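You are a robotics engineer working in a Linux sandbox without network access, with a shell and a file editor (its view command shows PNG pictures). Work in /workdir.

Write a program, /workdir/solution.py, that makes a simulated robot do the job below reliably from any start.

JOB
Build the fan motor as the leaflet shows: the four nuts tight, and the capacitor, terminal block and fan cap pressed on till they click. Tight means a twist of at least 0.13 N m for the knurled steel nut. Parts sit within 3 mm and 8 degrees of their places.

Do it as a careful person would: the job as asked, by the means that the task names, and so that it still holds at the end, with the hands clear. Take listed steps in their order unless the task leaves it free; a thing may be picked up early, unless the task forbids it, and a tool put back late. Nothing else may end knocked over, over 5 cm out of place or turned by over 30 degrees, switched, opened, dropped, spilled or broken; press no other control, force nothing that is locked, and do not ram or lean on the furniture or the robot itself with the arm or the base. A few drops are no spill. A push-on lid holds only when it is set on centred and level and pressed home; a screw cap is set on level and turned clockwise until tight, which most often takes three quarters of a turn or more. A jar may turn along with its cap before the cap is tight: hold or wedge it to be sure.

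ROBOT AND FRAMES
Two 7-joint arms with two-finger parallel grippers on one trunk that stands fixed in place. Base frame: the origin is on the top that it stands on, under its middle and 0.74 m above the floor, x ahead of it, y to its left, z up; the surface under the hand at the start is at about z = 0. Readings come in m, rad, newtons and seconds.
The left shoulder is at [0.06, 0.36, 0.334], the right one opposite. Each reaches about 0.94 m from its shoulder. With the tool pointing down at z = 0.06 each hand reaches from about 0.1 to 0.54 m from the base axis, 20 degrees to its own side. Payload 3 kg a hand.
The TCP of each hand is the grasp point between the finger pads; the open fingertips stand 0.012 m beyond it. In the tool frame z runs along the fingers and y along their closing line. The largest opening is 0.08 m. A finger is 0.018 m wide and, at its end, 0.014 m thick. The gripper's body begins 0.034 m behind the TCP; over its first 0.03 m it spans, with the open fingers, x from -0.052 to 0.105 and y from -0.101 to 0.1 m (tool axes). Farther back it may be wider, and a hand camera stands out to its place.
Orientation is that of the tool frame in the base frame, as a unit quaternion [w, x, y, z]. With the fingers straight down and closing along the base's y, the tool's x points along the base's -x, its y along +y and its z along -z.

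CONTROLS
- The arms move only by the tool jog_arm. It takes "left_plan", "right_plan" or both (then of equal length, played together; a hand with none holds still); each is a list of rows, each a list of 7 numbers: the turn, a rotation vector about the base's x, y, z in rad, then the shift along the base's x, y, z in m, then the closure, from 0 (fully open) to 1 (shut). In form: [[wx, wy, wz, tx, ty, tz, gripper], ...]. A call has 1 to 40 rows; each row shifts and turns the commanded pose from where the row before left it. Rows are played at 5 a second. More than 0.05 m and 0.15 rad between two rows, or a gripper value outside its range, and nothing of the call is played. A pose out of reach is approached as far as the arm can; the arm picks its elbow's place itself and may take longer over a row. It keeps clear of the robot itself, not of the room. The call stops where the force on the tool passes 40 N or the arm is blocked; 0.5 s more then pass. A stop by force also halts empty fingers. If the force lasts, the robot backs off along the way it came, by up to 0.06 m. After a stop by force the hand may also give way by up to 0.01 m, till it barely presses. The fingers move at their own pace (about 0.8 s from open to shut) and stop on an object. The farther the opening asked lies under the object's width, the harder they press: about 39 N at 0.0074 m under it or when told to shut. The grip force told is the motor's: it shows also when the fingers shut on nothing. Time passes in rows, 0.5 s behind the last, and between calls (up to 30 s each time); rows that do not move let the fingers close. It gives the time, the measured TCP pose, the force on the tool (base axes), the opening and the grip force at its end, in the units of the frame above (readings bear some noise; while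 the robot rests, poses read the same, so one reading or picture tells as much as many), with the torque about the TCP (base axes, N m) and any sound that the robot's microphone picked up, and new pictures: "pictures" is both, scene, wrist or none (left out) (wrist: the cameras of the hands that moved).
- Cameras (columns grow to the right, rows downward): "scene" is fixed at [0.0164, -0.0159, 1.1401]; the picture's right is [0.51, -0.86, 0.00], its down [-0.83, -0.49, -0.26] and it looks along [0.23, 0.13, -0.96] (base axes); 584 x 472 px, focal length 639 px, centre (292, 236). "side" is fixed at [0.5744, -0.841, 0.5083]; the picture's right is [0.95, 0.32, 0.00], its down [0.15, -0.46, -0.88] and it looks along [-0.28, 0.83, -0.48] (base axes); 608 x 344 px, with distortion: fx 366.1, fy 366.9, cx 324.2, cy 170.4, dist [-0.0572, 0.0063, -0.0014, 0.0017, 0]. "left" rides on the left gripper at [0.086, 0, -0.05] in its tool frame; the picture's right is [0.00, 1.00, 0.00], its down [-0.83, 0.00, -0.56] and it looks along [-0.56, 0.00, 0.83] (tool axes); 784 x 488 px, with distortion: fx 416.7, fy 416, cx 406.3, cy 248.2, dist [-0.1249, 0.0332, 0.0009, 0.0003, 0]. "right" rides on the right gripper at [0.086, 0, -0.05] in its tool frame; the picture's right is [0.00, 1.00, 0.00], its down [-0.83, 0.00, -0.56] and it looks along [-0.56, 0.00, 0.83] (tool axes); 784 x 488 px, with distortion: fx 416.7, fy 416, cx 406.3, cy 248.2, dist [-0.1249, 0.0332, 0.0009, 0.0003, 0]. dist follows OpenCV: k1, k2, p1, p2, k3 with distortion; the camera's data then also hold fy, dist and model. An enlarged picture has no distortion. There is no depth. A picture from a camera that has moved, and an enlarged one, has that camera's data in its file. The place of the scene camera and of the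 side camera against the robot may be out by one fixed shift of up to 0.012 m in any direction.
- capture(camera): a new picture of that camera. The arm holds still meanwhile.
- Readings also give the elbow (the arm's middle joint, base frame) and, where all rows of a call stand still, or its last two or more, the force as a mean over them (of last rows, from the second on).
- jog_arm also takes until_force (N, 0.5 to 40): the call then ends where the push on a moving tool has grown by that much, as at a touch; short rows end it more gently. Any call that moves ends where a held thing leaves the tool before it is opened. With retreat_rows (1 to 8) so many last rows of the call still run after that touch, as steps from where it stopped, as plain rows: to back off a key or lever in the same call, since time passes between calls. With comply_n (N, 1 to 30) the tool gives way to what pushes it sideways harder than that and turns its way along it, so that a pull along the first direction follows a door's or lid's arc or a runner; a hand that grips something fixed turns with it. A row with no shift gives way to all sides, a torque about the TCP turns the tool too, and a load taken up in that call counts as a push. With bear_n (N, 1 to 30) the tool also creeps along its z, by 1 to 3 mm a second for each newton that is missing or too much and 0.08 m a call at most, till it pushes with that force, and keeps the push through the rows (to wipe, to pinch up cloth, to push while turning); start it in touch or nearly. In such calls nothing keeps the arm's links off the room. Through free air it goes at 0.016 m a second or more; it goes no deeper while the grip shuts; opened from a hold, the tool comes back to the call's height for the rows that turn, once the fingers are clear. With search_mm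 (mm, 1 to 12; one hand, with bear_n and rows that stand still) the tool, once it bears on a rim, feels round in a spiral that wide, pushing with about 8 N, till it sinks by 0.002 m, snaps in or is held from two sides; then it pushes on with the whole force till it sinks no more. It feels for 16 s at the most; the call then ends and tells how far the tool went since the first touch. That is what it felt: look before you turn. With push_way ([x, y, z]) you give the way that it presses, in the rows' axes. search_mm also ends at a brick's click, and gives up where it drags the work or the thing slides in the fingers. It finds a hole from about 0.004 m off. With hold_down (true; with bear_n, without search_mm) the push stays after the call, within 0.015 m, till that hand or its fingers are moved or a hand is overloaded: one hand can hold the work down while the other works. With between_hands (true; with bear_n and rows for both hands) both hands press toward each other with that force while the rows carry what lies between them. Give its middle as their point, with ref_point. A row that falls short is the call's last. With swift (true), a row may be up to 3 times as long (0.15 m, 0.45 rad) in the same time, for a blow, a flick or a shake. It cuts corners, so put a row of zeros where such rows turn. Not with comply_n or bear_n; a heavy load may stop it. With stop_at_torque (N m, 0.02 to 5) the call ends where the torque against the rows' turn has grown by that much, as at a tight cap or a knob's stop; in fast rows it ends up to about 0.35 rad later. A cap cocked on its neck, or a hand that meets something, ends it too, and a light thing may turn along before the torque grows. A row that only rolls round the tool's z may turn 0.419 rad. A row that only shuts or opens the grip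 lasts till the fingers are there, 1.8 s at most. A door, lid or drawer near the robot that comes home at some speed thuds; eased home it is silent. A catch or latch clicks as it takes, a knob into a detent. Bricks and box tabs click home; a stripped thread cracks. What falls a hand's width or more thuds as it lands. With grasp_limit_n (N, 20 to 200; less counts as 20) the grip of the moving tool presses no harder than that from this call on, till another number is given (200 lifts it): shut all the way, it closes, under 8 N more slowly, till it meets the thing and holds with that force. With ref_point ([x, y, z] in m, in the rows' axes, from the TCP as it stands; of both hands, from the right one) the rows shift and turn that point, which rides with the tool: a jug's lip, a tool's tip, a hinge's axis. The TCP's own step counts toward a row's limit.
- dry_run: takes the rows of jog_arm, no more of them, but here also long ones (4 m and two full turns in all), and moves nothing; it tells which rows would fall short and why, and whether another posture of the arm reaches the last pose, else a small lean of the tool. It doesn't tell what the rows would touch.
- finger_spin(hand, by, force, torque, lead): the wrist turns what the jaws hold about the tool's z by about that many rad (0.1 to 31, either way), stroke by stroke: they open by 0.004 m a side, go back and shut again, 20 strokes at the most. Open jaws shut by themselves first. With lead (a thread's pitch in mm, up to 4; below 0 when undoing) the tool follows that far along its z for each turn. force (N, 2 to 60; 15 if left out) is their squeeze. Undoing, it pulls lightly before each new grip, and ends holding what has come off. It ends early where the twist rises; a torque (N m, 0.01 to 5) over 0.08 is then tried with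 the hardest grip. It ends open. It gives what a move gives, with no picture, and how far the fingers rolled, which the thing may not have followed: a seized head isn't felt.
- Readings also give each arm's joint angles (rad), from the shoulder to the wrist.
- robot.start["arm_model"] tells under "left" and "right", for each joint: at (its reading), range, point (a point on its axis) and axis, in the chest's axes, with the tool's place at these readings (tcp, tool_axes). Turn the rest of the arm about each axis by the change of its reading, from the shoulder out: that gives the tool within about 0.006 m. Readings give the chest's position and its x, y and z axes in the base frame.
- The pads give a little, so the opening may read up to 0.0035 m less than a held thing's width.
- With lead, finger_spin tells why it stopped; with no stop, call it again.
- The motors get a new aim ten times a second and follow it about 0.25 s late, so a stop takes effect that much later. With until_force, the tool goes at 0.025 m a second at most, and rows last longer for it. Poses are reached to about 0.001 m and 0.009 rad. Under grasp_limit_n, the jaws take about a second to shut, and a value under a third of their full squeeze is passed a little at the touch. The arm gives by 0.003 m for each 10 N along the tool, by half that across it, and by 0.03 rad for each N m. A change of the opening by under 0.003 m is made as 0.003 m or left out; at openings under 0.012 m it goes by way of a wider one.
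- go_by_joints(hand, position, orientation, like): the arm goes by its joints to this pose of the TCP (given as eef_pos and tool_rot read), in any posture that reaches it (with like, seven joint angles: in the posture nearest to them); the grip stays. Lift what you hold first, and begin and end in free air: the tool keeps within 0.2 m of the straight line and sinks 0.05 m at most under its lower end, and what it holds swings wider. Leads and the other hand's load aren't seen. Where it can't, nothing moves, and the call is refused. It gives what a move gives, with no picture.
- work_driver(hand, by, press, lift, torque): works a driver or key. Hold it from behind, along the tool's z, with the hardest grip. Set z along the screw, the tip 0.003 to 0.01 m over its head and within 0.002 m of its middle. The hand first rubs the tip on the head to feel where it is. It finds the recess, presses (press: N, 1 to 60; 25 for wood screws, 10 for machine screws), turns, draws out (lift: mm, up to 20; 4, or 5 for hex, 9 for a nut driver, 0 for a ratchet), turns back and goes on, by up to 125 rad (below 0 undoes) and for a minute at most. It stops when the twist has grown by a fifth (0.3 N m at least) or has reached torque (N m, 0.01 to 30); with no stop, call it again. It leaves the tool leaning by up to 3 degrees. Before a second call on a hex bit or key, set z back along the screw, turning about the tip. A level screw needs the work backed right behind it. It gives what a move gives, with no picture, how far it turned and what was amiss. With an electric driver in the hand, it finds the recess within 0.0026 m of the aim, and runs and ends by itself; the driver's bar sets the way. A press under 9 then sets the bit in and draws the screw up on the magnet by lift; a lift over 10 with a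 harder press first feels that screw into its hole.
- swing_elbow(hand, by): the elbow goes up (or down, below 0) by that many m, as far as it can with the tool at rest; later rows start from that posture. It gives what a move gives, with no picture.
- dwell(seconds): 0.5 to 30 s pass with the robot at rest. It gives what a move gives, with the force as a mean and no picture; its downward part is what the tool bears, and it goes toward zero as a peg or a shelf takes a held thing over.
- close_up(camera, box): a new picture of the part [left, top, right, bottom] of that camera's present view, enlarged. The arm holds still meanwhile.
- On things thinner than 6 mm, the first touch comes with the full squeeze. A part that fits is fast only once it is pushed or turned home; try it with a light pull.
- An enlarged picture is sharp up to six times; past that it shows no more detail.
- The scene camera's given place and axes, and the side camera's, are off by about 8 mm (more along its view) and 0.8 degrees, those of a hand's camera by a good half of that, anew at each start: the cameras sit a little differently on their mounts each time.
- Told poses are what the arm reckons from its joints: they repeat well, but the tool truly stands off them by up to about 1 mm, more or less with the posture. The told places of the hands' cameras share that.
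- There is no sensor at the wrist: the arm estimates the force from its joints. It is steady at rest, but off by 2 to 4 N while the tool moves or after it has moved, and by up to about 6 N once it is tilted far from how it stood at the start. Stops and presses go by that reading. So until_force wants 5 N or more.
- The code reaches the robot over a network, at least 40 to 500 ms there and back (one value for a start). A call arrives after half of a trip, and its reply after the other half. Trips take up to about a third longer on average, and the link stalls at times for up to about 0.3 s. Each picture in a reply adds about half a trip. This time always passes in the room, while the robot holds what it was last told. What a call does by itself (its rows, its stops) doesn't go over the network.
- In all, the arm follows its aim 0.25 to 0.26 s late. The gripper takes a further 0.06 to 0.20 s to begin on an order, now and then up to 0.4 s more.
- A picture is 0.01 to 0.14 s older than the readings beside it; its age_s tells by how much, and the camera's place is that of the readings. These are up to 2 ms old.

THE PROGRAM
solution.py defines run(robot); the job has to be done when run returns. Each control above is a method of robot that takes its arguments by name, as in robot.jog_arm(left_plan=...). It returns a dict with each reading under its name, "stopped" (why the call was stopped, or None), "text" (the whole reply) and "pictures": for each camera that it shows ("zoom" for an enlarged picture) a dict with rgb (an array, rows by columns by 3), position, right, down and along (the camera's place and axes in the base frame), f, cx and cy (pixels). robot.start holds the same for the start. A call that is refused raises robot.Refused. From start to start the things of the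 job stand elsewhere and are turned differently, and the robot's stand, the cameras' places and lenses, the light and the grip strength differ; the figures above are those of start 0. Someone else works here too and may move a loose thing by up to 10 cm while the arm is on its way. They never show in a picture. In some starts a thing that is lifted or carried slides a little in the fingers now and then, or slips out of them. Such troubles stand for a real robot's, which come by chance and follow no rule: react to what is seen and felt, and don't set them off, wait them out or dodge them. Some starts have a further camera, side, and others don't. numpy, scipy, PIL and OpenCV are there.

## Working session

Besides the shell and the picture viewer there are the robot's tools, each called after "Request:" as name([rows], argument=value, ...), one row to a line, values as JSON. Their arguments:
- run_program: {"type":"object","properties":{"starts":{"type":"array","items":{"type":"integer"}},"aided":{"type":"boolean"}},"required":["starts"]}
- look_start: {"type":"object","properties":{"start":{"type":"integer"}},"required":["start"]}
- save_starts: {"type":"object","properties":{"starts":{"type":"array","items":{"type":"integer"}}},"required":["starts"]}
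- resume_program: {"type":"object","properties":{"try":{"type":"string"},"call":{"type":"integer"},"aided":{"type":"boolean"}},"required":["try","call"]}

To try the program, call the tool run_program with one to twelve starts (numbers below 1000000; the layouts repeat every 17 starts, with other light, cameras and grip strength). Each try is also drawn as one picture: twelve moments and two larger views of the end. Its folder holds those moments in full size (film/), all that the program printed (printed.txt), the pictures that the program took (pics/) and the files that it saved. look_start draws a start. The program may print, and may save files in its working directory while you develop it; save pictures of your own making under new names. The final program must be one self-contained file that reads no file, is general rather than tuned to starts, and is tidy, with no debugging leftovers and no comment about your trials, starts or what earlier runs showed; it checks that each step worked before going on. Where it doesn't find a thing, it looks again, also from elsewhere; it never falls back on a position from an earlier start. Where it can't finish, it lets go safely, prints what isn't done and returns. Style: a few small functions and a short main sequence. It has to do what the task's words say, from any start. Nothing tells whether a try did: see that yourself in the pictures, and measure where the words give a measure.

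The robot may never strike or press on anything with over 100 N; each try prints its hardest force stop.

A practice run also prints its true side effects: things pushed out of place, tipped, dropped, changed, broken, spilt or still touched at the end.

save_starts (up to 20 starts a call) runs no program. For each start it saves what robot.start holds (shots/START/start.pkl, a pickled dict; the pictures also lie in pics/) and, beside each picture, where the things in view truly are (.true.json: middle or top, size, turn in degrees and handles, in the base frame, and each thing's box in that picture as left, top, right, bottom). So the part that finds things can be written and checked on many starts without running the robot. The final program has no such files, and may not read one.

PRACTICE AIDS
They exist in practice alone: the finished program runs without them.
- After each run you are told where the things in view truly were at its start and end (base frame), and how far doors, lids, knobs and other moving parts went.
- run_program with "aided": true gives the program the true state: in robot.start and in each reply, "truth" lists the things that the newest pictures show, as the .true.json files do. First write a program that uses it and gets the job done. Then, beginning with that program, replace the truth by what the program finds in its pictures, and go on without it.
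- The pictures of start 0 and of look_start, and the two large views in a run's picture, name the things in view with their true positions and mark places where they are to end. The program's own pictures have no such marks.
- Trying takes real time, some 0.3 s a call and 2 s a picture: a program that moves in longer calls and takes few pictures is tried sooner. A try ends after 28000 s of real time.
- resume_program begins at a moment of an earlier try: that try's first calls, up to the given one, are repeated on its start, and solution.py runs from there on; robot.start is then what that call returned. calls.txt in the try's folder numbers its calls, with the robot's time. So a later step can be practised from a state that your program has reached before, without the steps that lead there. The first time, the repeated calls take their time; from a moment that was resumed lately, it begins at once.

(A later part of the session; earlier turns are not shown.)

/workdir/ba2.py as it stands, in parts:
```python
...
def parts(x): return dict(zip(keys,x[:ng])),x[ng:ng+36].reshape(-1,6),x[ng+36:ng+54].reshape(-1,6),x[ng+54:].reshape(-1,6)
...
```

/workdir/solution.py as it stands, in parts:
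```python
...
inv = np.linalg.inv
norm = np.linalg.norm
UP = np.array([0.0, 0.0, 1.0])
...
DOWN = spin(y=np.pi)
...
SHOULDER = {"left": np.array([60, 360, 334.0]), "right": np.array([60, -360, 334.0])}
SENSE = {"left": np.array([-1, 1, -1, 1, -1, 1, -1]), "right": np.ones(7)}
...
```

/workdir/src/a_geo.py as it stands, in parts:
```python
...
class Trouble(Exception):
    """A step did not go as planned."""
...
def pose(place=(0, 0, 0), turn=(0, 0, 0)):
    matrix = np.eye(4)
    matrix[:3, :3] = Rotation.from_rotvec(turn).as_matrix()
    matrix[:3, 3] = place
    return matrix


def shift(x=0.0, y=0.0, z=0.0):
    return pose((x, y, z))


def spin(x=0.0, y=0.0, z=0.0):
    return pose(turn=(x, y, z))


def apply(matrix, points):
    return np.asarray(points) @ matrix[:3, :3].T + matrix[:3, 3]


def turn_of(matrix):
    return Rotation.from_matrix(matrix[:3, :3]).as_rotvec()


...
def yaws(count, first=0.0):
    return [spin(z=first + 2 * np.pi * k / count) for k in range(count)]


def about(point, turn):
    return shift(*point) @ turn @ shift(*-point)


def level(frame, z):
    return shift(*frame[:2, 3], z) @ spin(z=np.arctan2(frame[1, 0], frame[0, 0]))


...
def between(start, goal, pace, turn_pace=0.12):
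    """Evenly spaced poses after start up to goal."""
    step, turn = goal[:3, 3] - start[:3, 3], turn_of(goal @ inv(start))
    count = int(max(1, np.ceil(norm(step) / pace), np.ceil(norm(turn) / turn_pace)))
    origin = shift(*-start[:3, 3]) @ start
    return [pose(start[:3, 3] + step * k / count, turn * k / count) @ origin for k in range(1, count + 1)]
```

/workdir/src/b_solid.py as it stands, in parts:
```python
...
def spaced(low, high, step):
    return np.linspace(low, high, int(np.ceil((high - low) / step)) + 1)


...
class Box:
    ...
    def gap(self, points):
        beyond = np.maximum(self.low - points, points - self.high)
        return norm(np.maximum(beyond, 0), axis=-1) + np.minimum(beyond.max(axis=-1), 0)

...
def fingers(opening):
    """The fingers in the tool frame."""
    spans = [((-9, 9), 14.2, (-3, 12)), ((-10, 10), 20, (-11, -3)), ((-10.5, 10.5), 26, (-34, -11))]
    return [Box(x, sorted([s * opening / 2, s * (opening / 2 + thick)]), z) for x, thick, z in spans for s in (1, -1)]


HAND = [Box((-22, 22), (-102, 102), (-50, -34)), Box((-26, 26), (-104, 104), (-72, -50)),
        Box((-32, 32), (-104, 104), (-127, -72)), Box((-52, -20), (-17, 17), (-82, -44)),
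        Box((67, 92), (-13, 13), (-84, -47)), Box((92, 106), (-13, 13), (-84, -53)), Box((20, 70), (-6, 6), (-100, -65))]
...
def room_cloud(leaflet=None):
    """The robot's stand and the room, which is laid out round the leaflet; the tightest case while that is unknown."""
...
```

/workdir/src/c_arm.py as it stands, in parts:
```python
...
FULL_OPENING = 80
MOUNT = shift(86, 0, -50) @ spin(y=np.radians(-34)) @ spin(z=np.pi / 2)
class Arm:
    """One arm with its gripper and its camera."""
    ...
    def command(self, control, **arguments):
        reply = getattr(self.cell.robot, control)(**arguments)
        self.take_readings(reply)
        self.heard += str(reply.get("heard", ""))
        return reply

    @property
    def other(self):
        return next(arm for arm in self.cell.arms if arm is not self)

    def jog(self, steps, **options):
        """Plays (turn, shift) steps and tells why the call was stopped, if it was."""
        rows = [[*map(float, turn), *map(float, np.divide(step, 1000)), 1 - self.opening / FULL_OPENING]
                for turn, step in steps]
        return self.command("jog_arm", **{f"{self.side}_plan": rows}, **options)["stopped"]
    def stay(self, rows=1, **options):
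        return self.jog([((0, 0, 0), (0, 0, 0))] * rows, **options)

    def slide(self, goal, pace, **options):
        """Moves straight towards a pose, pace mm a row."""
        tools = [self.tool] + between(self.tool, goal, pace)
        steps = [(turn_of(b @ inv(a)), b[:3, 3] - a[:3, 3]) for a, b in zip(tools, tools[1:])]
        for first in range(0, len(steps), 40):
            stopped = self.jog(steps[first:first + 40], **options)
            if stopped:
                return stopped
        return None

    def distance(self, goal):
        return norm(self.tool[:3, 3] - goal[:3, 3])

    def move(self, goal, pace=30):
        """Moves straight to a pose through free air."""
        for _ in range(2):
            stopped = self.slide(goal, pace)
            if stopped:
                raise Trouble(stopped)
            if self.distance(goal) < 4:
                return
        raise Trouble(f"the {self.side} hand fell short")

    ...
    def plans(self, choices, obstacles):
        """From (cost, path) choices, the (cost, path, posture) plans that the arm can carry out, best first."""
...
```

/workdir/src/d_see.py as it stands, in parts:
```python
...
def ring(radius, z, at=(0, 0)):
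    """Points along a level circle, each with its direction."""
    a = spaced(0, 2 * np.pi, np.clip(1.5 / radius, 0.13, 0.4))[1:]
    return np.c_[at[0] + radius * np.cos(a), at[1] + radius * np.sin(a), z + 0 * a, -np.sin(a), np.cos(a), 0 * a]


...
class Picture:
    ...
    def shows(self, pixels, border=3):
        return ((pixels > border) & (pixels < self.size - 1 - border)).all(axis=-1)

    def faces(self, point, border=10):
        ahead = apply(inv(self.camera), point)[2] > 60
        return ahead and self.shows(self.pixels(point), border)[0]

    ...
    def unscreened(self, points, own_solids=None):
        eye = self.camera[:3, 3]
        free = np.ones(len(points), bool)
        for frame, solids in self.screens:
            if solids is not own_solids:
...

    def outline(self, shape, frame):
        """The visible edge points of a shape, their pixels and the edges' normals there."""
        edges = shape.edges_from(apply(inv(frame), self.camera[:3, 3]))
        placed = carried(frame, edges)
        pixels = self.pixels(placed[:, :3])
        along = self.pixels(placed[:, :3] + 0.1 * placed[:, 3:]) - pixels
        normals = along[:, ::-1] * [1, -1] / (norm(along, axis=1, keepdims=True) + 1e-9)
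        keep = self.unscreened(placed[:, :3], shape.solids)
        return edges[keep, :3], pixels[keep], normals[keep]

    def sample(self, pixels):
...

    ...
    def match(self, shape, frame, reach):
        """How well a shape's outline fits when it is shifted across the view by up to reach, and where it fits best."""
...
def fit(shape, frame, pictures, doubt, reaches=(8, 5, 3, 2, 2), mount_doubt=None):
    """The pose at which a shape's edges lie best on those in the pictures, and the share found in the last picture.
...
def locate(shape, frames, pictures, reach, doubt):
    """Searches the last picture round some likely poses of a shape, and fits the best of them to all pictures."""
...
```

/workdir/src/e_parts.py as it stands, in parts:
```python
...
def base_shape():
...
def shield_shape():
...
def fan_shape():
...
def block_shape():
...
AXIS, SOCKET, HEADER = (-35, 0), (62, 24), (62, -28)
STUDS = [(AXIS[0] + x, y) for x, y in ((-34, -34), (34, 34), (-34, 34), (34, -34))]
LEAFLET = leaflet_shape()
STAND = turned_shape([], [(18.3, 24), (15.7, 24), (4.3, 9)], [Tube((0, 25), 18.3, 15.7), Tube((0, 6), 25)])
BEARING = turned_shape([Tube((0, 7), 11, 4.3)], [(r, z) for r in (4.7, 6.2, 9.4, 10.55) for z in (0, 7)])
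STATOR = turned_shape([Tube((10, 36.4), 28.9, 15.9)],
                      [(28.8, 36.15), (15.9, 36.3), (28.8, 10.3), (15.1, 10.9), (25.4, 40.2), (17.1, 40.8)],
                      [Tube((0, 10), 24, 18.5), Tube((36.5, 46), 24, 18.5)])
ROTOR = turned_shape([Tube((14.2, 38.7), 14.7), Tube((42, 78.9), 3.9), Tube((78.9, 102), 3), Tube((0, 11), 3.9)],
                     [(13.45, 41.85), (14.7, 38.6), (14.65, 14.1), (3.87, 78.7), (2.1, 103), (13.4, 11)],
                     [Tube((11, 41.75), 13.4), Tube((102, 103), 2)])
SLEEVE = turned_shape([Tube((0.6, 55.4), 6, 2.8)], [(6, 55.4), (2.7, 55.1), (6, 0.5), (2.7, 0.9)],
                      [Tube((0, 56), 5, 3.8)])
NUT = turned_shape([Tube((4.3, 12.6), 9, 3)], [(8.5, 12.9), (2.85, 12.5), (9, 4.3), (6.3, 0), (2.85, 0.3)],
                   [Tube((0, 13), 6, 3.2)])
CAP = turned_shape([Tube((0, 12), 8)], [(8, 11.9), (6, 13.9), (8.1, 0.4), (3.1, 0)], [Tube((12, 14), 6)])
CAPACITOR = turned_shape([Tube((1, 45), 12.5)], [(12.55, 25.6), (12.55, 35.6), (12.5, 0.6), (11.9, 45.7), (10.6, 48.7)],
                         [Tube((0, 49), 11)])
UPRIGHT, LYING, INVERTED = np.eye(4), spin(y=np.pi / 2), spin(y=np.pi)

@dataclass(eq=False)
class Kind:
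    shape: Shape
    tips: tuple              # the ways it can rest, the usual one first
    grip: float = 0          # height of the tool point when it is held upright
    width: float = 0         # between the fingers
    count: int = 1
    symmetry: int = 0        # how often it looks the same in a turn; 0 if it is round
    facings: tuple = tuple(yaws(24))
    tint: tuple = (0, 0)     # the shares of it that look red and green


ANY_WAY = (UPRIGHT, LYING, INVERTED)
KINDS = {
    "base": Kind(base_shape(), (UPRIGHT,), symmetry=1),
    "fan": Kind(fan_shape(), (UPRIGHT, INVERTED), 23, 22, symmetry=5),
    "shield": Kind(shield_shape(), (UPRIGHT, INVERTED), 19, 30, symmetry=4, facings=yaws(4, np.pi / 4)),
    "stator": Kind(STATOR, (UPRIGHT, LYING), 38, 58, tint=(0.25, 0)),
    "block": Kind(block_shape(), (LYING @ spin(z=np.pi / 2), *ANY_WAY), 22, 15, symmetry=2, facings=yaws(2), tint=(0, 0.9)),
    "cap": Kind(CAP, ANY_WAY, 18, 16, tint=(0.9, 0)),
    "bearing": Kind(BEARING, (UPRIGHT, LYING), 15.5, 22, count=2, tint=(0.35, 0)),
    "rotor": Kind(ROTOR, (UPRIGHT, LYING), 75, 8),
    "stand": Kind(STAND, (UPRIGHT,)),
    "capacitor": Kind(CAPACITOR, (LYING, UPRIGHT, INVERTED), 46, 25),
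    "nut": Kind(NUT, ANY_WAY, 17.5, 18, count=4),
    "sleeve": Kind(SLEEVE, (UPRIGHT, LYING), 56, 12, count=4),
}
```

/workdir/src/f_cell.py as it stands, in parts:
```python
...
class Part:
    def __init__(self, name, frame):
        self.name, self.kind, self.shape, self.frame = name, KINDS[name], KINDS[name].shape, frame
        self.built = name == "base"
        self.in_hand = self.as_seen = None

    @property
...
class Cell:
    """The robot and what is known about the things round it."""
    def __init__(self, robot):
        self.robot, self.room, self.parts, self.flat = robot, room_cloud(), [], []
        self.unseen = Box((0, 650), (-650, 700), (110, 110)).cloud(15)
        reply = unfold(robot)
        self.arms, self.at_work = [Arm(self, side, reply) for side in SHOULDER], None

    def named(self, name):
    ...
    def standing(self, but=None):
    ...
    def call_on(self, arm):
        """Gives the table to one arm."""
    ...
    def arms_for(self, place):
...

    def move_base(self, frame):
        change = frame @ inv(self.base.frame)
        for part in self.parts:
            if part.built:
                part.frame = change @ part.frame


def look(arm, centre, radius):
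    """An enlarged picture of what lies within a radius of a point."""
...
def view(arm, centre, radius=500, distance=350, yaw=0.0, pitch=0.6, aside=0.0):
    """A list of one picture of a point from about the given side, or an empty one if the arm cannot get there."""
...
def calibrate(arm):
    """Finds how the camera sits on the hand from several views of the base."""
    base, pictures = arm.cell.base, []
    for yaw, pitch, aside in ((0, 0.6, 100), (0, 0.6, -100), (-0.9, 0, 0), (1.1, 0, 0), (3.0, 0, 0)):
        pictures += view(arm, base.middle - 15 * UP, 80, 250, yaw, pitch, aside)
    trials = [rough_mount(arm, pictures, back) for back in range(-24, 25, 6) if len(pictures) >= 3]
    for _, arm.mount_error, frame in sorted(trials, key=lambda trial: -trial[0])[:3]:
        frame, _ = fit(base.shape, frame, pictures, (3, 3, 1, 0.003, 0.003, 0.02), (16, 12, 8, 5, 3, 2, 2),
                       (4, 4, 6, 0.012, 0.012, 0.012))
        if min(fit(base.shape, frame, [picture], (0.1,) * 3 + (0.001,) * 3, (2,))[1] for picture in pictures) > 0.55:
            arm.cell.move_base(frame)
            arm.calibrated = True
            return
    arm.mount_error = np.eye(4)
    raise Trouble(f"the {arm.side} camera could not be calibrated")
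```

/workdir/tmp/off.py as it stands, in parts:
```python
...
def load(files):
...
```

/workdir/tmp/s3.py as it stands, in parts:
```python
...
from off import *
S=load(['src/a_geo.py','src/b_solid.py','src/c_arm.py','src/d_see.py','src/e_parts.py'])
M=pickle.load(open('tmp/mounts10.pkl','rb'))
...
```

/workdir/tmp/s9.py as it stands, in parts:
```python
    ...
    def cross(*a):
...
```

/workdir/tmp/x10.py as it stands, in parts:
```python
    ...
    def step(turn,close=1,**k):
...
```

View /workdir/tmp/m.png

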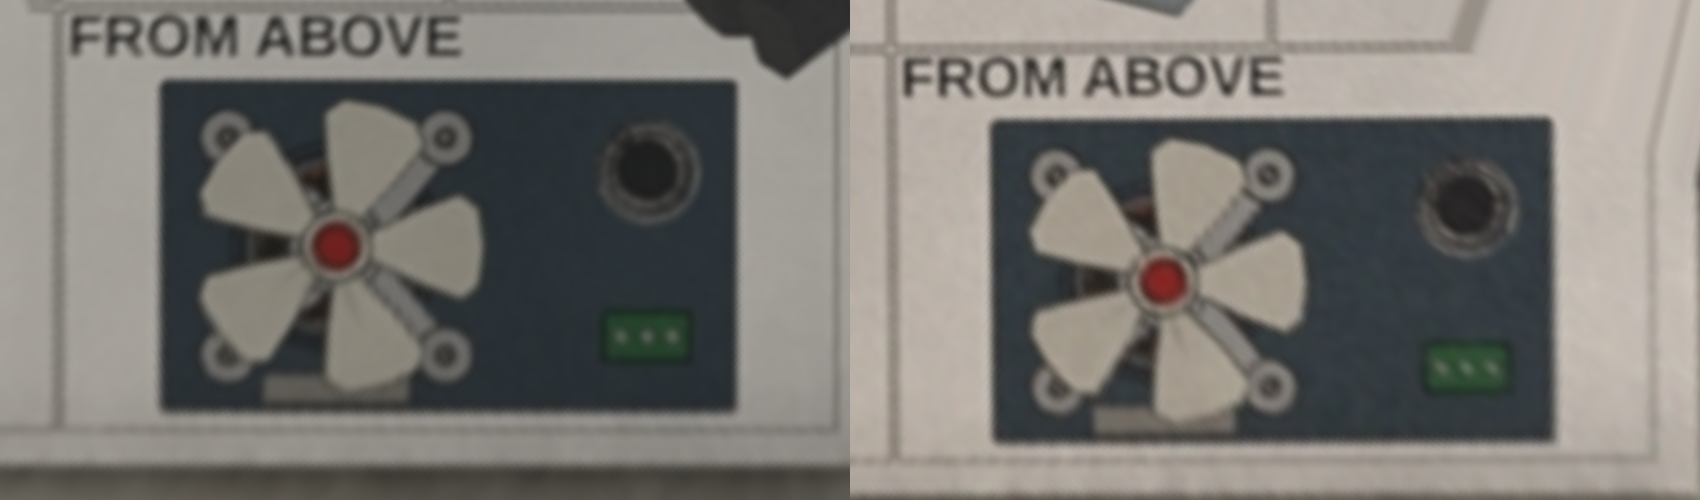

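```bash
cd /workdir; python3 - <<'EOF'
import re
def sub(p,old,new):
    s=open(p).read(); assert old in s,(p,old); open(p,'w').write(s.replace(old,new))
# arm
sub('src/c_arm.py','''        self.heard += str(reply.get("heard", ""))
        return reply
''','''        self.heard += str(reply.get("heard", ""))
        if self.load and self.gap < 3:
            self.cell.lose(self.unload())
            raise Trouble("a part slipped out of the fingers")
        return reply

    def unload(self):
        part, self.load = self.load, None
        part.frame, part.in_hand = self.tool @ part.in_hand, None
        return part
''')
sub('src/c_arm.py','''    def slide(self, goal, pace, **options):
        """Moves straight towards a pose, pace mm a row."""
        tools = [self.tool] + between(self.tool, goal, pace)
''','''    def slide(self, *goals, pace, **options):
        """Moves straight from pose to pose, pace mm a row."""
        tools = [self.tool]
        for goal in goals:
            tools += between(tools[-1], goal, pace)
''')
sub('src/c_arm.py','self.slide(goal, pace)','self.slide(goal, pace=pace)')
# parts
s=open('src/e_parts.py').read()
s=s[:s.index("@dataclass(eq=False)")]+'''@dataclass(eq=False)
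class Kind:
    shape: Shape
    tips: tuple                # the ways it can rest, the usual one first
    grip: float = 0            # height of the tool point when it is held upright
    count: int = 1
    symmetry: int = 0          # how often it looks the same in a turn; 0 if it is round
    facings: tuple = tuple(yaws(24))   # the ways the hand may face on it
    tint: tuple = (0, 0)       # the shares of it that look red and green


ANY_WAY = (UPRIGHT, LYING, INVERTED)
# In the order in which they are looked for: the hardest to mistake first.
KINDS = {
    "base": Kind(base_shape(), (UPRIGHT,), symmetry=1),
    "fan": Kind(fan_shape(), (UPRIGHT, INVERTED), 23, symmetry=5),
    "shield": Kind(shield_shape(), (UPRIGHT, INVERTED), 19, symmetry=4, facings=yaws(4, np.pi / 4)),
    "bearing": Kind(BEARING, (UPRIGHT, LYING), 15.5, count=2, tint=(0.35, 0)),
    "stator": Kind(STATOR, (UPRIGHT, LYING), 38, tint=(0.25, 0)),
    "sleeve": Kind(SLEEVE, (UPRIGHT, LYING), 56, count=4),
    "stand": Kind(STAND, (UPRIGHT,)),
    "cap": Kind(CAP, ANY_WAY, 18, tint=(0.9, 0)),
    "block": Kind(block_shape(), (LYING @ spin(z=np.pi / 2), *ANY_WAY), 22, symmetry=2, facings=yaws(2), tint=(0, 0.9)),
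    "nut": Kind(NUT, ANY_WAY, 17.5, count=4),
    "capacitor": Kind(CAPACITOR, (LYING, UPRIGHT, INVERTED), 46),
    "rotor": Kind(ROTOR, (UPRIGHT, LYING), 75),
}
'''
open('src/e_parts.py','w').write(s)
# cell
sub('src/f_cell.py','''        self.in_hand = self.as_seen = None
''','''        self.in_hand, self.upward = None, UP
''')
sub('src/f_cell.py','''        self.robot, self.room, self.parts, self.flat = robot, room_cloud(), [], []
        self.unseen = Box((0, 650), (-650, 700), (110, 110)).cloud(15)
''','''        self.robot, self.room, self.unseen = robot, room_cloud(), Box((0, 650), (-650, 700), (110, 110)).cloud(15)
        self.parts, self.lost, self.mistaken, self.flat = [], [], [], []
''')
sub('src/f_cell.py','''    def move_base(self, frame):''','''    def lose(self, part):
        self.lost.append(part)
        if not part.built:
            self.parts.remove(part)

    def move_base(self, frame):''')
sub('src/f_cell.py','''            arm.calibrated = True
            return
    arm.mount_error = np.eye(4)
    raise Trouble(f"the {arm.side} camera could not be calibrated")
''','''            arm.calibrated = True
            return
    arm.mount_error = np.eye(4)
''')
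# see: hidden outlines count against a match
sub('src/d_see.py','''    def outline(self, shape, frame):''','''    def clear_share(self, shape, frame):
        """The share of a shape that is in the picture and not behind other things."""
        points = apply(frame, shape.cloud[::3])
        return np.mean(self.unscreened(points, shape.solids) & self.shows(self.pixels(points)))

    def outline(self, shape, frame):''')
EOF
cat > src/g_find.py <<'EOF'


# ---------------------------------------------------------------- finding the parts

# The side from which the camera looks, and the places that the left arm shows it; mirrored for the right arm.
TOURS = [(0, [(430, 60), (430, 400), (200, 440), (190, 110)]), (0.9, [(520, 380), (330, 500), (90, 500), (130, 60), (340, 0)]),
         (-0.9, [(430, 60), (480, 450), (250, 330), (150, 160)])]


def seeds(picture):
    """(strength, pixel) of the places at which edges run in many directions, as they do on small things."""
    field = picture.field(2) * norm(picture.field(2), axis=2, keepdims=True)
    mix = cv2.GaussianBlur(norm(field, axis=2), (0, 0), 3) - norm(cv2.GaussianBlur(field, (0, 0), 3), axis=2)
    peaks = (mix == cv2.dilate(mix, np.ones((11, 11)))) & (mix > 0.25)
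    return zip(mix[peaks], 2.0 * np.argwhere(peaks)[:, ::-1])


def unexplained(cell, pictures):
    """(picture, pixel) of the seeds on the table that no known thing accounts for, the strongest first."""
    known, found = cKDTree(np.vstack([cell.room] + [part.cloud for part in cell.standing()])), []
    for picture in pictures:
        for strength, pixel in seeds(picture):
            ray = np.linspace(picture.place(pixel, 3), picture.place(pixel, 200), 70)
            if (picture.shows(pixel, 12) and -40 < ray[0, 0] < 700 and abs(ray[0, 1]) < 720
                    and picture.unscreened(ray[0] + ring(2, 0)[:, :3]).all()
                    and known.query(ray, distance_upper_bound=6)[0].min() > 6):
                found.append((strength, picture, pixel))
    return [seed[1:] for seed in sorted(found, key=lambda seed: -seed[0])]


def tint(picture, pixels):
    red, green, blue = picture.sample(pixels[None])[0].T
    return np.array([np.mean(0.72 * red > np.maximum(green, blue)), np.mean(0.8 * green > np.maximum(red, blue))])


def likeness(picture, kind, frame):
    """How much the picture looks like a part in a pose, in outline and colour."""
    score = picture.match(kind.shape, frame, 1)[0] * min(picture.clear_share(kind.shape, frame) / 0.6, 1)
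    colours = tint(picture, picture.pixels(apply(frame, kind.shape.cloud[::3])))
    return score - 0.5 * max(norm(colours - kind.tint) - 0.15, 0)


def rests(kind, tips, anchor):
    """Poses in which a part may rest on the table or on a mat, with its anchor over the origin."""
    frames = []
    for tip in tips:
        symmetry = kind.symmetry if abs(tip[2, 2]) > 0.5 else 1
        count = int(1.1 * kind.shape.radius + 20)
        frames += [turn @ tip @ shift(*-anchor) for turn in yaws(count)[:count // symmetry + 1 if symmetry else 1]]
    return [shift(z=3 - apply(frame, kind.shape.hull)[:, 2].min()) @ frame for frame in frames]


def cross_check(picture, pictures, kind, frame):
    """Fits a pose seen in one picture to all that show the place, and tells how well the best two bear it out."""
    middle = apply(frame, kind.shape.middle)
    views = [other for other in pictures if other is not picture and other.arm.calibrated and other.faces(middle)
             and other.unscreened(middle[None]).all()] + [picture]
    frame, _ = fit(kind.shape, frame, views, (4, 4, 4, 0.06, 0.06, 0.06), (5, 3, 2, 2))
    scores = sorted(likeness(other, kind, frame) for other in views)
    lowest = apply(frame, kind.shape.hull)[:, 2].min()
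    return np.mean(([scores[0] - 0.2] + scores)[-2:]) - max(-4 - lowest, lowest - 17, 0) / 30, frame


def distinct(found, shape):
    """Of (score, pose) finds the best one at each place, the best first."""
    kept = []
    for score, frame in sorted(found, key=lambda find: -find[0]):
        if all(norm(apply(frame - other, shape.middle)) > 14 for _, other in kept):
            kept.append((score, frame))
    return kept


def candidates(cell, name, pictures, tips, wanted):
    """(score, pose) of what look like parts of a kind that are not known yet, the likeliest first."""
    kind, found = KINDS[name], []
    tried = [place for mistaken, place in cell.mistaken if mistaken == name]
    anchor = np.array([*AXIS, 20.0]) if name == "base" else kind.shape.middle
    frames, reach = rests(kind, tips, anchor), np.clip(0.8 * kind.shape.radius, 10, 26)
    for picture, pixel in unexplained(cell, pictures):
        place = picture.place(pixel, apply(frames[0], anchor)[2])
        colours = tint(picture, pixel + ring(5, 0)[:, :2])
        if any(norm(place - other) < 10 for other in tried) or (np.subtract(kind.tint, colours) > 0.75).any():
            continue
        tried.append(place)
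        starts = [shift(*picture.place(pixel, apply(frame, anchor)[2])[:2]) @ frame for frame in frames]
        (score, frame), start = max(((picture.match(kind.shape, start, reach), start) for start in starts),
                                    key=lambda trial: trial[0][0])
        seen = apply(frame, anchor)
        for raised in (0, 10) if score > 0.27 else ():
            place = picture.place(picture.pixels(seen)[0], apply(start, anchor)[2] + raised)
            found = distinct(found + [cross_check(picture, pictures, kind, shift(*place - seen) @ frame)], kind.shape)
        if sum(score > (0.55 if kind.shape.radius > 55 else 0.75) for score, _ in found) >= wanted:
            break
    return [find for find in found if find[0] > 0.35]


def variants(part):
    """A part's pose, and the same tipped, turned and, where it lies, end for end."""
    turns = [spin(*tilt * np.array([np.cos(a), np.sin(a)])) for tilt in (0.2, 0.45) for a in np.arange(8) * np.pi / 4]
    turns += [spin(z=yaw) for yaw in (0, 0.1, -0.1, 0.2, -0.2)]
    if abs(part.frame[2, 2]) < 0.7:
        turns += [spin(z=np.pi) @ turn for turn in turns]
    return [about(part.middle, turn) @ part.frame for turn in turns]


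def spot(part, picture):
    """Finds a part in an enlarged picture of its place, and tells whether it is there."""
    frame, _ = locate(part.shape, variants(part), [picture], 12, (3, 3, 3, 0.06, 0.06, 0.08))
    if likeness(picture, part.kind, frame) < 0.35:
        return False
    part.frame = frame
    return True


def confirmed(cell, part):
    """Whether a closer look bears a doubtful find out."""
    for arm in cell.arms_for(part.middle):
        for picture in view(arm, part.middle, part.shape.radius + 15, 270, pitch=0.15):
            if spot(part, picture):
                return True
            cell.mistaken.append((part.name, part.middle))
            return False
    return False


def missing(cell):
    return [name for name, kind in KINDS.items() if len(cell.named(name)) < kind.count]


def add_parts(cell, names, pictures):
    """Adds the parts that the pictures show: first those that rest in the usual way, then any."""
    for usual, name in itertools.product((True, False), names):
        kind = KINDS[name]
        wanted, tips = kind.count - len(cell.named(name)), kind.tips[:1] if usual else kind.tips[1:]
        for score, frame in candidates(cell, name, pictures, tips, wanted)[:wanted + 1] if wanted and tips else ():
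            part = Part(name, frame)
            if name in missing(cell) and (score > 0.62 or part.built or confirmed(cell, part)):
                cell.parts.append(part)
                for picture in pictures:
                    picture.screens.append((part.frame, kind.shape.solids))


def find_leaflet(pictures):
    frames = [shift(x, y, 6) @ spin(z=yaw) @ spin(y=np.radians(-60))
              for x in range(450, 551, 25) for y in range(-150, 151, 25) for yaw in (-0.03, 0, 0.03)]
    score, frame = max((picture.match(LEAFLET, frame, 16) for picture in pictures for frame in frames
                        if picture.faces(frame[:3, 3], 100)), key=lambda trial: trial[0], default=(0, None))
    return frame if score > 0.45 else None


def flat_spots(pictures):
    """Places in front of the robot round which some picture shows no edge at all."""
    disc = np.vstack([ring(radius, 0)[:, :3] for radius in range(2, 40, 3)])
    spots = []
    for place in itertools.product(range(130, 461, 15), range(-330, 331, 15), [3]):
        for picture in pictures:
            pixels = picture.pixels(disc + place) if picture.faces(place, 50) else None
            if pixels is not None and picture.shows(pixels).all():
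                columns, rows = (pixels / 2).astype(int).T
                if norm(picture.field(2)[rows, columns], axis=1).max() < 0.7:
                    spots.append(np.array(place, float))
                    break
    return spots


def tour(cell, yaw, places):
    """Pictures of the whole table."""
    return [picture for arm in sorted(cell.arms, key=lambda arm: arm is not cell.at_work) for x, y in places
            for picture in view(arm, np.array([x, -SENSE[arm.side][0] * y, 0.0]), yaw=yaw)]


def calibrate_on_base(cell, pictures):
    """Finds the base and calibrates both cameras on it; forgets the base again if that fails."""
    add_parts(cell, ["base"], pictures)
    for arm in sorted(cell.arms, key=lambda arm: arm is not cell.at_work):
        if cell.parts and not arm.calibrated:
            calibrate(arm)
            if not arm.calibrated:
                cell.parts.clear()


def survey(cell):
    """Tours the table till the leaflet, the base and all parts are found."""
    pictures = []
    for yaw, places in TOURS:
        latest = tour(cell, yaw, places)
        pictures += latest
        if not cell.parts:
            cell.room = room_cloud(find_leaflet(pictures))
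            calibrate_on_base(cell, latest)
        if cell.parts:
            add_parts(cell, missing(cell), pictures)
        if set(missing(cell)) <= {"stand"}:
            cell.flat, cell.unseen = flat_spots(pictures), np.zeros((0, 3))
            return
    raise Trouble(f"not found: {', '.join(missing(cell))}")


def find_base_again(cell, picture):
    base = cell.base
    frames = [about(apply(base.frame, (*AXIS, 0)), spin(z=yaw)) @ level(base.frame, 0) for yaw in spaced(-0.8, 0.8, 0.04)]
    frame, _ = locate(base.shape, frames, [picture], 120, (5, 5, 0.5, 0.003, 0.003, 0.03))
    if picture.match(base.shape, frame, 1)[0] < 0.4:
        return False
    middle = apply(frame, base.shape.middle)
    cell.move_base(shift(*picture.place(picture.pixels(middle)[0], base.middle[2]) - middle) @ frame)
    return True


def find_again(cell, part):
    """Looks for a thing that has gone from its place: first round that place, then all over the table."""
    place, pictures = part.middle * [1, 1, 0], []
    arms = [cell.at_work] if cell.at_work.load else cell.arms_for(place)
    nearby = (view(arm, place, yaw=yaw) for arm in arms for yaw in (0, 0.9, -0.9))
    for latest in itertools.chain(nearby, (tour(cell, *way) for way in TOURS if not cell.at_work.load)):
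        pictures += latest
        if part.built:
            if any(find_base_again(cell, picture) for picture in latest):
                return
        elif latest:
            add_parts(cell, [part.name], pictures)
            if part.name not in missing(cell):
                return
    raise Trouble(f"the {part.name} was not found again")
EOF
cat > src/h_work.py <<'EOF'


# ---------------------------------------------------------------- picking up and setting down

# The (cost, turn of the hand) with which a lying part is taken; only the first lets the hand stand it up.
SIDE_GRIPS = [(0, spin(y=np.radians(30))), (3, np.eye(4)), (3, spin(z=np.pi)), (4, spin(z=np.pi) @ spin(y=0.4))]


def hand_room(tool, opening, cloud):
    """How far the hand keeps from a cloud of points; 0 if it reaches into the table."""
    boxes, points = fingers(opening) + HAND, apply(inv(tool), cloud)
    if min(apply(tool, box.corners)[:, 2].min() for box in boxes) < 0.5:
        return 0
    points = points[(abs(points - [25, 0, -55]) < [110, 135, 100]).all(axis=1)]
    return min(box.gap(points).min(initial=30) for box in boxes)


def approaches(arm, tools, opening, cloud, rise):
    """(cost, [top, above, tool]) paths to (cost, tool pose) choices; the roomier and the higher, the cheaper."""
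    choices = []
    for cost, tool in tools:
        near, above = cloud[norm(cloud - tool[:3, 3], axis=1) < 230], shift(z=rise) @ tool
        room = min(hand_room(shift(z=share * rise) @ tool, opening, near) for share in (0, 0.3, 1))
        sight = np.linspace(apply(above, MOUNT[:3, 3]), tool[:3, 3], 15)[:-3]
        cost += 2 * (norm(near[:, None] - sight, axis=2).min(initial=99) < 9)
        outward = (tool[:3, 3] - SHOULDER[arm.side]) * [1, 1, 0]
        back = tool[:3, 2] / tool[2, 2] if tool[2, 2] < -0.8 else UP
        for z, out in itertools.product((210, 175, 140, 115), (0, 50)):
            top = shift(*out * outward / norm(outward) + max(z - above[2, 3], 0) * back) @ above
            if room > 0.5 and z > above[2, 3] - 20:
                choices.append((cost + 6 / room + (210 - z) / 70 + out / 80, [top, above, tool]))
    return choices


def nearest(tools, tool):
    return min(tools, key=lambda other: norm(turn_of(other @ inv(tool))) + norm((other - tool)[:3, 3]) / 200)


def side_grip(part, upward, turn):
    """A tool pose on a part that is to be tipped so that one of its level directions points up."""
    along = part.frame[:3, :3] @ upward
    across = np.cross(UP, along) / norm(np.cross(UP, along))
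    frame = shift(*part.middle)
    frame[:3, :3] = np.c_[along, across, np.cross(along, across)]
    points = apply(inv(frame), part.cloud)
    low, high = points.min(axis=0), points.max(axis=0)
    return frame @ shift(max(high[0] - 11, low[0] + 17), 0, max(low[2] + 16.5, high[2] - 18)) @ turn @ spin(x=np.pi)


def grips(part):
    """The (cost, tool pose) of the ways to take a part."""
    if part.frame[2, 2] > 0.7:
        return [(0, part.frame @ shift(z=part.kind.grip) @ facing @ DOWN) for facing in part.kind.facings]
    upwards = [UP] if part.frame[2, 2] > -0.7 else [turn[:3, 0] for turn in yaws(4)]
    return [(cost, side_grip(part, upward, turn)) for upward in upwards for cost, turn in SIDE_GRIPS]


def width_at(part, in_hand):
    points = apply(in_hand, part.shape.cloud)
    return 2 * abs(points[(abs(points[:, 0]) < 10) & (points[:, 2] < 11.5), 1]).max(initial=0)


def opening_for(part, tool):
    return min(width_at(part, inv(tool) @ part.frame) + 16, FULL_OPENING)


def pick_choices(arm, part):
    tools, cloud = grips(part), arm.cell.obstacles(but=part)
    rise = 60 + max(part.cloud[:, 2].max() - tools[0][1][2, 3], 0)
    return approaches(arm, tools, max(opening_for(part, tool) for _, tool in tools), cloud, rise)


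def refine(arm, part, pictures, reach):
    """Fits a part's pose to the earlier pictures and a new one."""
    pictures.append(look(arm, part.middle, part.shape.radius + reach))
    frame, score = locate(part.shape, [part.frame], pictures, reach, (1.5, 1.5, 1.5, 0.06, 0.06, 0.06))
    if score < 0.3 and pictures[-1].clear_share(part.shape, part.frame) > 0.5:
        raise Trouble(f"the {part.name} is not where it was")
    if score >= 0.3:
        flat = frame[2, 2] > np.cos(0.03)
        part.frame = shift(*apply(frame, part.shape.middle) - part.shape.middle) @ level(frame, 0) @ inv(
            shift(*frame[:2, 3])) if flat else frame


def squared(part, in_hand):
    """The pose in the hand once the fingers have centred a part and turned it square to their pads."""
    across = in_hand[1, :3] * [1, 1, 0]
    if part.name == "block":
        across *= abs(across) == abs(across).max()
    turn = pose(turn=np.cross(in_hand[:3, :3] @ across / norm(across), [0, 1, 0]))
    middle = apply(in_hand, part.shape.middle)
    return shift(y=-middle[1]) @ about(middle, turn) @ in_hand


def check_load(arm):
    """Looks at the part in the hand, and takes note if it has slid."""
    part = arm.load
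    picture = look(arm, apply(arm.tool @ part.in_hand, part.shape.middle), part.shape.radius + 8)
    for swings in ([0], spaced(-1.2, 1.2, 0.08)):
        frames = [arm.tool @ spin(y=swing) @ part.in_hand for swing in swings]
        frame, score = locate(part.shape, frames, [picture], 10, (1.5, 1.5, 1.5, 0.04, 0.04, 0.04))
        if score > 0.5:
            break
    if score < 0.35:
        raise Trouble(f"the {part.name} is not seen in the hand")
    seen = inv(arm.tool) @ frame
    if norm(apply(seen - part.in_hand, [(0, 0, 0), (0, 0, part.shape.height)]), axis=1).max() > 1.3:
        part.in_hand = seen
    part.in_hand[1, 3] = seen[1, 3]


def pick(arm, part, choices):
    top, above, planned = arm.reach(choices)
    rise, pictures = above[2, 3] - planned[2, 3], [look(arm, part.middle, part.shape.radius + 15)]
    if not spot(part, pictures[0]):
        arm.cell.lose(part)
        raise Trouble(f"the {part.name} is gone from its place")

    def grip():
        tool = nearest([tool for _, tool in grips(part)], planned)
        if norm(turn_of(tool @ inv(planned))) > 0.25 or hand_room(tool, arm.opening, arm.cell.obstacles(part)) <= 0:
            raise Trouble(f"the {part.name} has to be taken another way")
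        return tool

    arm.opening = opening_for(part, planned)
    arm.move(shift(z=rise) @ grip())
    refine(arm, part, pictures, 5)
    tool = grip()
    if arm.slide(shift(z=rise - 15) @ tool, shift(z=10) @ tool, tool, pace=5, until_force=8):
        arm.slide(shift(z=1.5) @ arm.tool, pace=2)
    refine(arm, part, pictures, 3)
    if arm.distance(tool) > 8:
        raise Trouble(f"the fingers met something on the way to the {part.name}")
    in_hand = squared(part, inv(arm.tool) @ part.frame)
    arm.grip(0, grasp_limit_n=40)
    if abs(arm.gap + 1 - width_at(part, in_hand)) > 4:
        raise Trouble(f"the fingers missed the {part.name}")
    tipping = np.cross(arm.tool[:3, 1], UP) @ part.frame[:3, :3]
    part.upward = UP if part.frame[2, 2] > -0.7 else tipping / norm(tipping)
    part.in_hand, arm.load = in_hand, part
    arm.slide(shift(z=8) @ arm.tool, pace=4)
    arm.move(shift(z=rise) @ tool, 12)
    check_load(arm)
    arm.move(top)


def free_spots(cell):
    """A few flat places with room round them, near the middle of the table."""
    room = cKDTree(cell.obstacles()).query(cell.flat)[0]
    merits = np.minimum(room, 110) / 40 - norm(np.array(cell.flat) - [240, -20, 3], axis=1) / 100
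    spots = []
    for place in np.array(cell.flat)[np.argsort(-merits)][np.sort(-merits) < 9]:
        if all(norm(place - other) > 70 for other in spots) and len(spots) < 4:
            spots.append(place)
    return spots


def resting_tools(part, place, upward):
    """The (cost, tool pose) with which a held part rests on a place, one of its directions up or nearly so."""
    up, tools = part.in_hand[:3, :3] @ upward, []
    tilt = np.arctan2(up[0], -up[2])
    slacks = (0, 0.1, 0.2) if part.shape.height < 25 and tilt > 0.6 else (0,)
    for slack, yaw in itertools.product(slacks, yaws(12)):
        tool = shift(*place[:2]) @ yaw @ spin(y=slack - tilt) @ spin(x=np.pi)
        tools.append((2 * slack, shift(z=-apply(tool @ part.in_hand, part.shape.cloud)[:, 2].min()) @ tool))
    return tools


def set_down(arm):
    """Puts the load on a free spot: stood up if the hand can tilt that far, else the way it was taken."""
    cell, part = arm.cell, arm.load
    cloud, spots = cell.obstacles(), free_spots(cell)
    for upward in (part.upward, part.frame[2, :3]):
        tools = [(cost + rank / 2, tool) for rank, place in enumerate(spots)
                 for cost, tool in resting_tools(part, place, upward)]
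        choices = approaches(arm, tools, arm.gap + 16, cloud, 50)
        if arm.plans(choices, cKDTree(cloud)):
            break
    top, above, tool = arm.reach(choices)
    arm.move(shift(z=12) @ tool, 15)
    arm.slide(shift(z=-2) @ tool, pace=1, until_force=6)
    arm.unload()
    part.frame = about(part.middle, pose(turn=np.cross(part.frame[:3, :3] @ upward, UP))) @ part.frame
    arm.grip(arm.gap + 16)
    arm.move(shift(z=15) @ above, 10)
    arm.opening = FULL_OPENING
    arm.move(shift(z=15) @ top)


# ---------------------------------------------------------------- fitting

def seated(cell, step, in_hand):
    """The tool poses at which a held part sits in its place."""
    return [cell.base.frame @ step.seat @ turn @ inv(in_hand) for turn in yaws(KINDS[step.name].symmetry or 24)]


def seat_choices(arm, step, part, in_hand):
    tools = [(0, shift(z=step.short) @ tool) for tool in seated(arm.cell, step, in_hand)]
    return approaches(arm, tools, width_at(part, in_hand) + 3, arm.cell.obstacles(part), step.entry - step.short + 15)


def check_base(arm, pictures):
    """Fits the base's pose to the earlier pictures and a new one."""
    base = arm.cell.base
    pictures.append(look(arm, base.middle - 20 * UP, 85))
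    frame, score = locate(base.shape, [level(base.frame, 0)], pictures, 6, (1, 1, 0.4, 0.002, 0.002, 0.01))
    if score < 0.2 and len(pictures) == 1:
        arm.cell.lose(base)
        raise Trouble("the base has been moved")
    arm.cell.move_base(frame)


def lower(arm, step, tool):
    """Lowers the load into its place, feeling for the opening where it catches."""
    def to_go():
        return arm.tool[2, 3] - tool[2, 3] - step.short

    arm.slide(shift(z=step.entry + 1) @ tool, shift(z=step.short - 1) @ tool, pace=2, until_force=7)
    for _ in range(4):
        before = to_go()
        if before > step.slack:
            arm.stay(3, bear_n=8)
        if to_go() > max(step.slack, before - 2):
            arm.stay(2, bear_n=10, search_mm=3)
        if to_go() > max(step.slack, before - 2):
            break
        if to_go() > step.slack:
            arm.slide(shift(z=-to_go() - 1) @ arm.tool, pace=2, until_force=7)
    if to_go() > step.slack:
        raise Trouble(f"the {step.name} does not go in")


def let_go(arm, step, play=3):
    part, base = arm.unload(), arm.cell.base
    yaw = level(inv(base.frame @ step.seat) @ part.frame, 0)
    part.frame, part.built = base.frame @ step.seat @ shift(*-yaw[:2, 3]) @ yaw, True
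    arm.grip(arm.gap + 1 + play)


def press(arm, step):
    for force in (12, 17, 22, 27, 30):
        if "snap" not in arm.heard and "click" not in arm.heard:
            arm.stay(5, bear_n=force)
    if "snap" not in arm.heard and "click" not in arm.heard:
        raise Trouble(f"the {step.name} did not click")
    let_go(arm, step)


def tighten(arm, step):
    """Lets go of a nut on its stud and spins it down, a firmer grip giving it the last twist."""
    part, held = arm.load, arm.load.in_hand
    let_go(arm, step, 6)
    tools = seated(arm.cell, step, inv(shift(z=part.kind.grip + step.short) @ DOWN))
    arm.slide(shift(z=4) @ nearest(tools, arm.tool), nearest(tools, arm.tool), pace=2)
    rolled, stops = 0, 0
    while rolled < 58 and stops < 2:
        reply = arm.command("finger_spin", hand=arm.side, by=min(16, 59 - rolled), force=35, torque=0.17, lead=0.8)
        rolled += max(abs(reply["fingers rolled"]), 1)
        stops = stops + 1 if reply["stopped"] and rolled > 34 else 0
    arm.command("finger_spin", hand=arm.side, by=2, force=60, torque=0.3)
    arm.opening = arm.gap


def offset(arm, part):
    """How far a built part is seen to stand over its place, its tilt counted in; 0 if it is not seen well."""
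    picture = look(arm, part.middle + 4 * UP, part.shape.radius + 10)
    doubt = (0.4, 0.4, 3, 0.04, 0.04, 0.04)
    frame, score = max((fit(part.shape, shift(z=z) @ part.frame, [picture], doubt, (12, 8, 5, 3, 2, 2))
                        for z in range(0, 13, 2)), key=lambda trial: trial[1])
    change = inv(part.frame) @ frame
    return (score > 0.5) * (change[2, 3] + 15 * np.hypot(*change[:2, 2]))


def tamp(arm, part):
    """Pushes a bearing home with the fingertips."""
    above = arm.tool
    arm.grip(9)
    arm.move(shift(z=part.frame[2, 3] + 36 - arm.tool[2, 3]) @ arm.tool, 10)
    arm.slide(shift(z=-18) @ arm.tool, pace=1.5, until_force=7)
    arm.stay(2, bear_n=10, search_mm=2)
    arm.move(above, 10)


def install(arm, step):
    cell, part, pictures = arm.cell, arm.load, []
    top, _, planned = arm.reach(seat_choices(arm, step, part, part.in_hand))
    check_base(arm, pictures)
    arm.move(shift(z=step.entry + 8) @ nearest(seated(cell, step, part.in_hand), planned))
    check_load(arm)
    check_base(arm, pictures)
    arm.heard = ""
    lower(arm, step, nearest(seated(cell, step, part.in_hand), planned))
    step.finish(arm, step)
    arm.move(shift(z=max(part.shape.height - part.kind.grip, 0) + 45) @ arm.tool, 10)
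    if offset(arm, part) > 2.5 and part.name == "bearing":
        tamp(arm, part)
    arm.opening = FULL_OPENING
    arm.move(shift(z=max(top[2, 3] - arm.tool[2, 3], 10)) @ arm.tool)


def take_part(cell, step):
    """Picks up a part for a step with the arm for which picking and fitting are easiest."""
    options, obstacles = [], cKDTree(cell.obstacles())
    loose = [part for part in cell.named(step.name) if not part.built]
    for arm in cell.arms:
        in_hand = inv(shift(z=loose[0].kind.grip) @ loose[0].kind.facings[0] @ DOWN)
        fitting = [plan[0] for plan in arm.plans(seat_choices(arm, step, loose[0], in_hand), obstacles)] + [6]
        for part in loose:
            choices = pick_choices(arm, part)
            cost = (part.frame[2, 2] > 0.7) * fitting[0] + 0.4 * (arm is not cell.at_work)
            options += [(cost + plan[0], arm, part, choices) for plan in arm.plans(choices, obstacles)[:1]]
    if not options:
        raise Trouble(f"the {step.name} is out of reach")
    _, arm, part, choices = min(options, key=lambda option: option[0])
    cell.call_on(arm)
    pick(arm, part, choices)


def ready_for(arm, step):
    """Whether the hand holds its load upright enough and can take it to its place."""
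    part = arm.load
    return part.in_hand[2, 2] < -0.93 and arm.plans(seat_choices(arm, step, part, part.in_hand),
                                                    cKDTree(arm.cell.obstacles()))


def withdraw(arm):
    """Gets the hand back up into free air, letting go of what is stuck."""
    for _ in range(3):
        try:
            if not arm.load:
                arm.grip(max(arm.gap + 6, arm.opening))
            rise = max(170 - arm.tool[2, 3], 5)
            if not arm.slide(shift(z=rise) @ arm.tool, pace=8, until_force=20) or arm.tool[2, 3] > 150:
                break
            if arm.load:
                arm.unload()
        except Trouble:
            continue
    if not arm.load:
        arm.grip(FULL_OPENING)


def build(cell, step):
    """Carries out one step, with new attempts where something goes amiss."""
    def done():
        return any(part.built and norm(apply(inv(cell.base.frame) @ part.frame - step.seat, (0, 0, 0))) < 3
                   for part in cell.named(step.name))

    failures = []
    for _ in range(14):
        try:
            while cell.lost:
                find_again(cell, cell.lost[0])
                cell.lost.pop(0)
            if not cell.at_work.load:
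                take_part(cell, step)
            if ready_for(cell.at_work, step) and len(failures) % 3 != 2:
                install(cell.at_work, step)
            else:
                set_down(cell.at_work)
                failures += ["regrip"] * (len(failures) % 3 == 2)
        except (Trouble, cell.robot.Refused) as trouble:
            failures.append(str(trouble))
            withdraw(cell.at_work)
        if done():
            return
    raise Trouble(failures[-1] if failures else f"the {step.name} could not be brought to its place")


def stand_clear(cell):
    arm = cell.at_work
    for action in [set_down] * bool(arm.load) + [withdraw, Arm.rest]:
        try:
            action(arm)
        except (Trouble, cell.robot.Refused) as trouble:
            print(f"While clearing away: {trouble}")


@dataclass
class Step:
    name: str
    place: tuple               # of the part's bottom on the base
    entry: float               # how far over that place the part is still free
    finish: object = let_go
    short: float = 0           # how far over that place the hand stops
    slack: float = 1.5         # how much higher still it may stop before the finish
    yaw: float = 0

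    @property
    def seat(self):
        return shift(*self.place) @ spin(z=self.yaw)


STEPS = [
    Step("bearing", (*AXIS, 17), 16, short=8.5),
    Step("stator", (*AXIS, 18), 20),
    Step("rotor", (*AXIS, 15), 48),
    *[Step("sleeve", (*stud, 12), 70) for stud in STUDS],
    Step("shield", (*AXIS, 68), 50, yaw=np.pi / 4),
    Step("bearing", (*AXIS, 79), 39, short=3.5),
    *[Step("nut", (*stud, 73), 10, tighten, short=5) for stud in STUDS],
    Step("block", (*HEADER, 14.8), 8, press, slack=5),
    Step("capacitor", (*SOCKET, 12), 12.5, press, slack=9),
    Step("fan", (*AXIS, 94), 25),
    Step("cap", (*AXIS, 109.5), 9, press, slack=4),
]


def run(robot):
    cell, to_do = Cell(robot), list(STEPS)
    try:
        survey(cell)
        while to_do:
            build(cell, to_do[0])
            to_do.pop(0)
        print("The fan motor is built.")
    except (Trouble, robot.Refused) as trouble:
        print(f"Stopped: {trouble}. Not fitted: {', '.join(step.name for step in to_do)}.")
    stand_clear(cell)
EOF
grep -n "rolled" runs/025_start2/printed.txt runs/024_start2/printed.txt | cut -c1-330 | head -12; cat tmp/x10.py
```

```text
runs/025_start2/printed.txt:1:   > 321 finger_spin fingers rolled: 14.992
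runs/025_start2/printed.txt:5:   > 323 finger_spin fingers rolled: 14.992
runs/025_start2/printed.txt:9:   > 325 finger_spin fingers rolled: 6.004
runs/025_start2/printed.txt:13:   > 327 finger_spin fingers rolled: 2.862
runs/025_start2/printed.txt:18:   > 329 finger_spin fingers rolled: 2.007
runs/025_start2/printed.txt:22:   > 331 finger_spin fingers rolled: 2.007
runs/025_start2/printed.txt:26:   > 333 finger_spin fingers rolled: 2.007
runs/025_start2/printed.txt:30:   > 335 finger_spin fingers rolled: 2.007
runs/025_start2/printed.txt:52:   > 355 finger_spin fingers rolled: 0.314
runs/025_start2/printed.txt:57:   > 357 finger_spin fingers rolled: 1.082
runs/025_start2/printed.txt:62:   > 359 finger_spin fingers rolled: 3.002
runs/025_start2/printed.txt:66:   > 361 finger_spin fingers rolled: 3.002
def run(robot):
    cell=resumed(robot,'/workdir/runs/021_start2/state319_nutheld.pkl',shift(520,90)); L,R=cell.arms
    def nut(r):
        t=[t for t in r.get('truth',[]) if 'nut' in t['name'] and t['centre'][2]>0.06]
        b=[t for t in r.get('truth',[]) if 'base' in t['name']]
        return [(x['centre'][2],x['yaw']) for x in t+b]
    def sp(by,force,**k):
        r=R.command('finger_spin',hand='right',by=by,force=force,**k)
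        log('SPIN',by,force,k,r['stopped'],r['right_moment'],R.tool[2,3],R.joints[6],nut(cell.robot.capture(camera='right')))
        return r
    def step(turn,close=1,**k):
        r=R.command('jog_arm',right_plan=[[0,0,-turn,0,0,0,close]]+[[0]*6+[close]]*2,pictures='wrist',**k)
        log(turn,close,r['right_moment'],r['right_grasp_force'],round(np.arctan2(R.tool[1,0],R.tool[0,0]),3),nut(r),R.joints[6])
        return r
    sp(15,5,lead=0.8); sp(15,5,lead=0.8); sp(6,5,lead=0.8); sp(6,5,lead=0.8); sp(2,5)
    sp(2,10); sp(2,15); sp(2,22)
    print(R.joints)
    R.command('jog_arm',right_plan=[[0,0,0.3,0,0,0,0.65]]*4)
    for k in range(4): step(0.05,0.65)
    step(0,grasp_limit_n=200)
    for k in range(8): step(0.05)
    step(0,0.65)
    for k in range(3): step(0.05,0.65)
    sp(3,60,torque=0.17); sp(3,60,torque=0.17); sp(3,60,torque=0.25);  sp(3,60)
    for k in range(4): step(-0.05,0.65)
    step(0)
    for k in range(12): step(-0.03)
```

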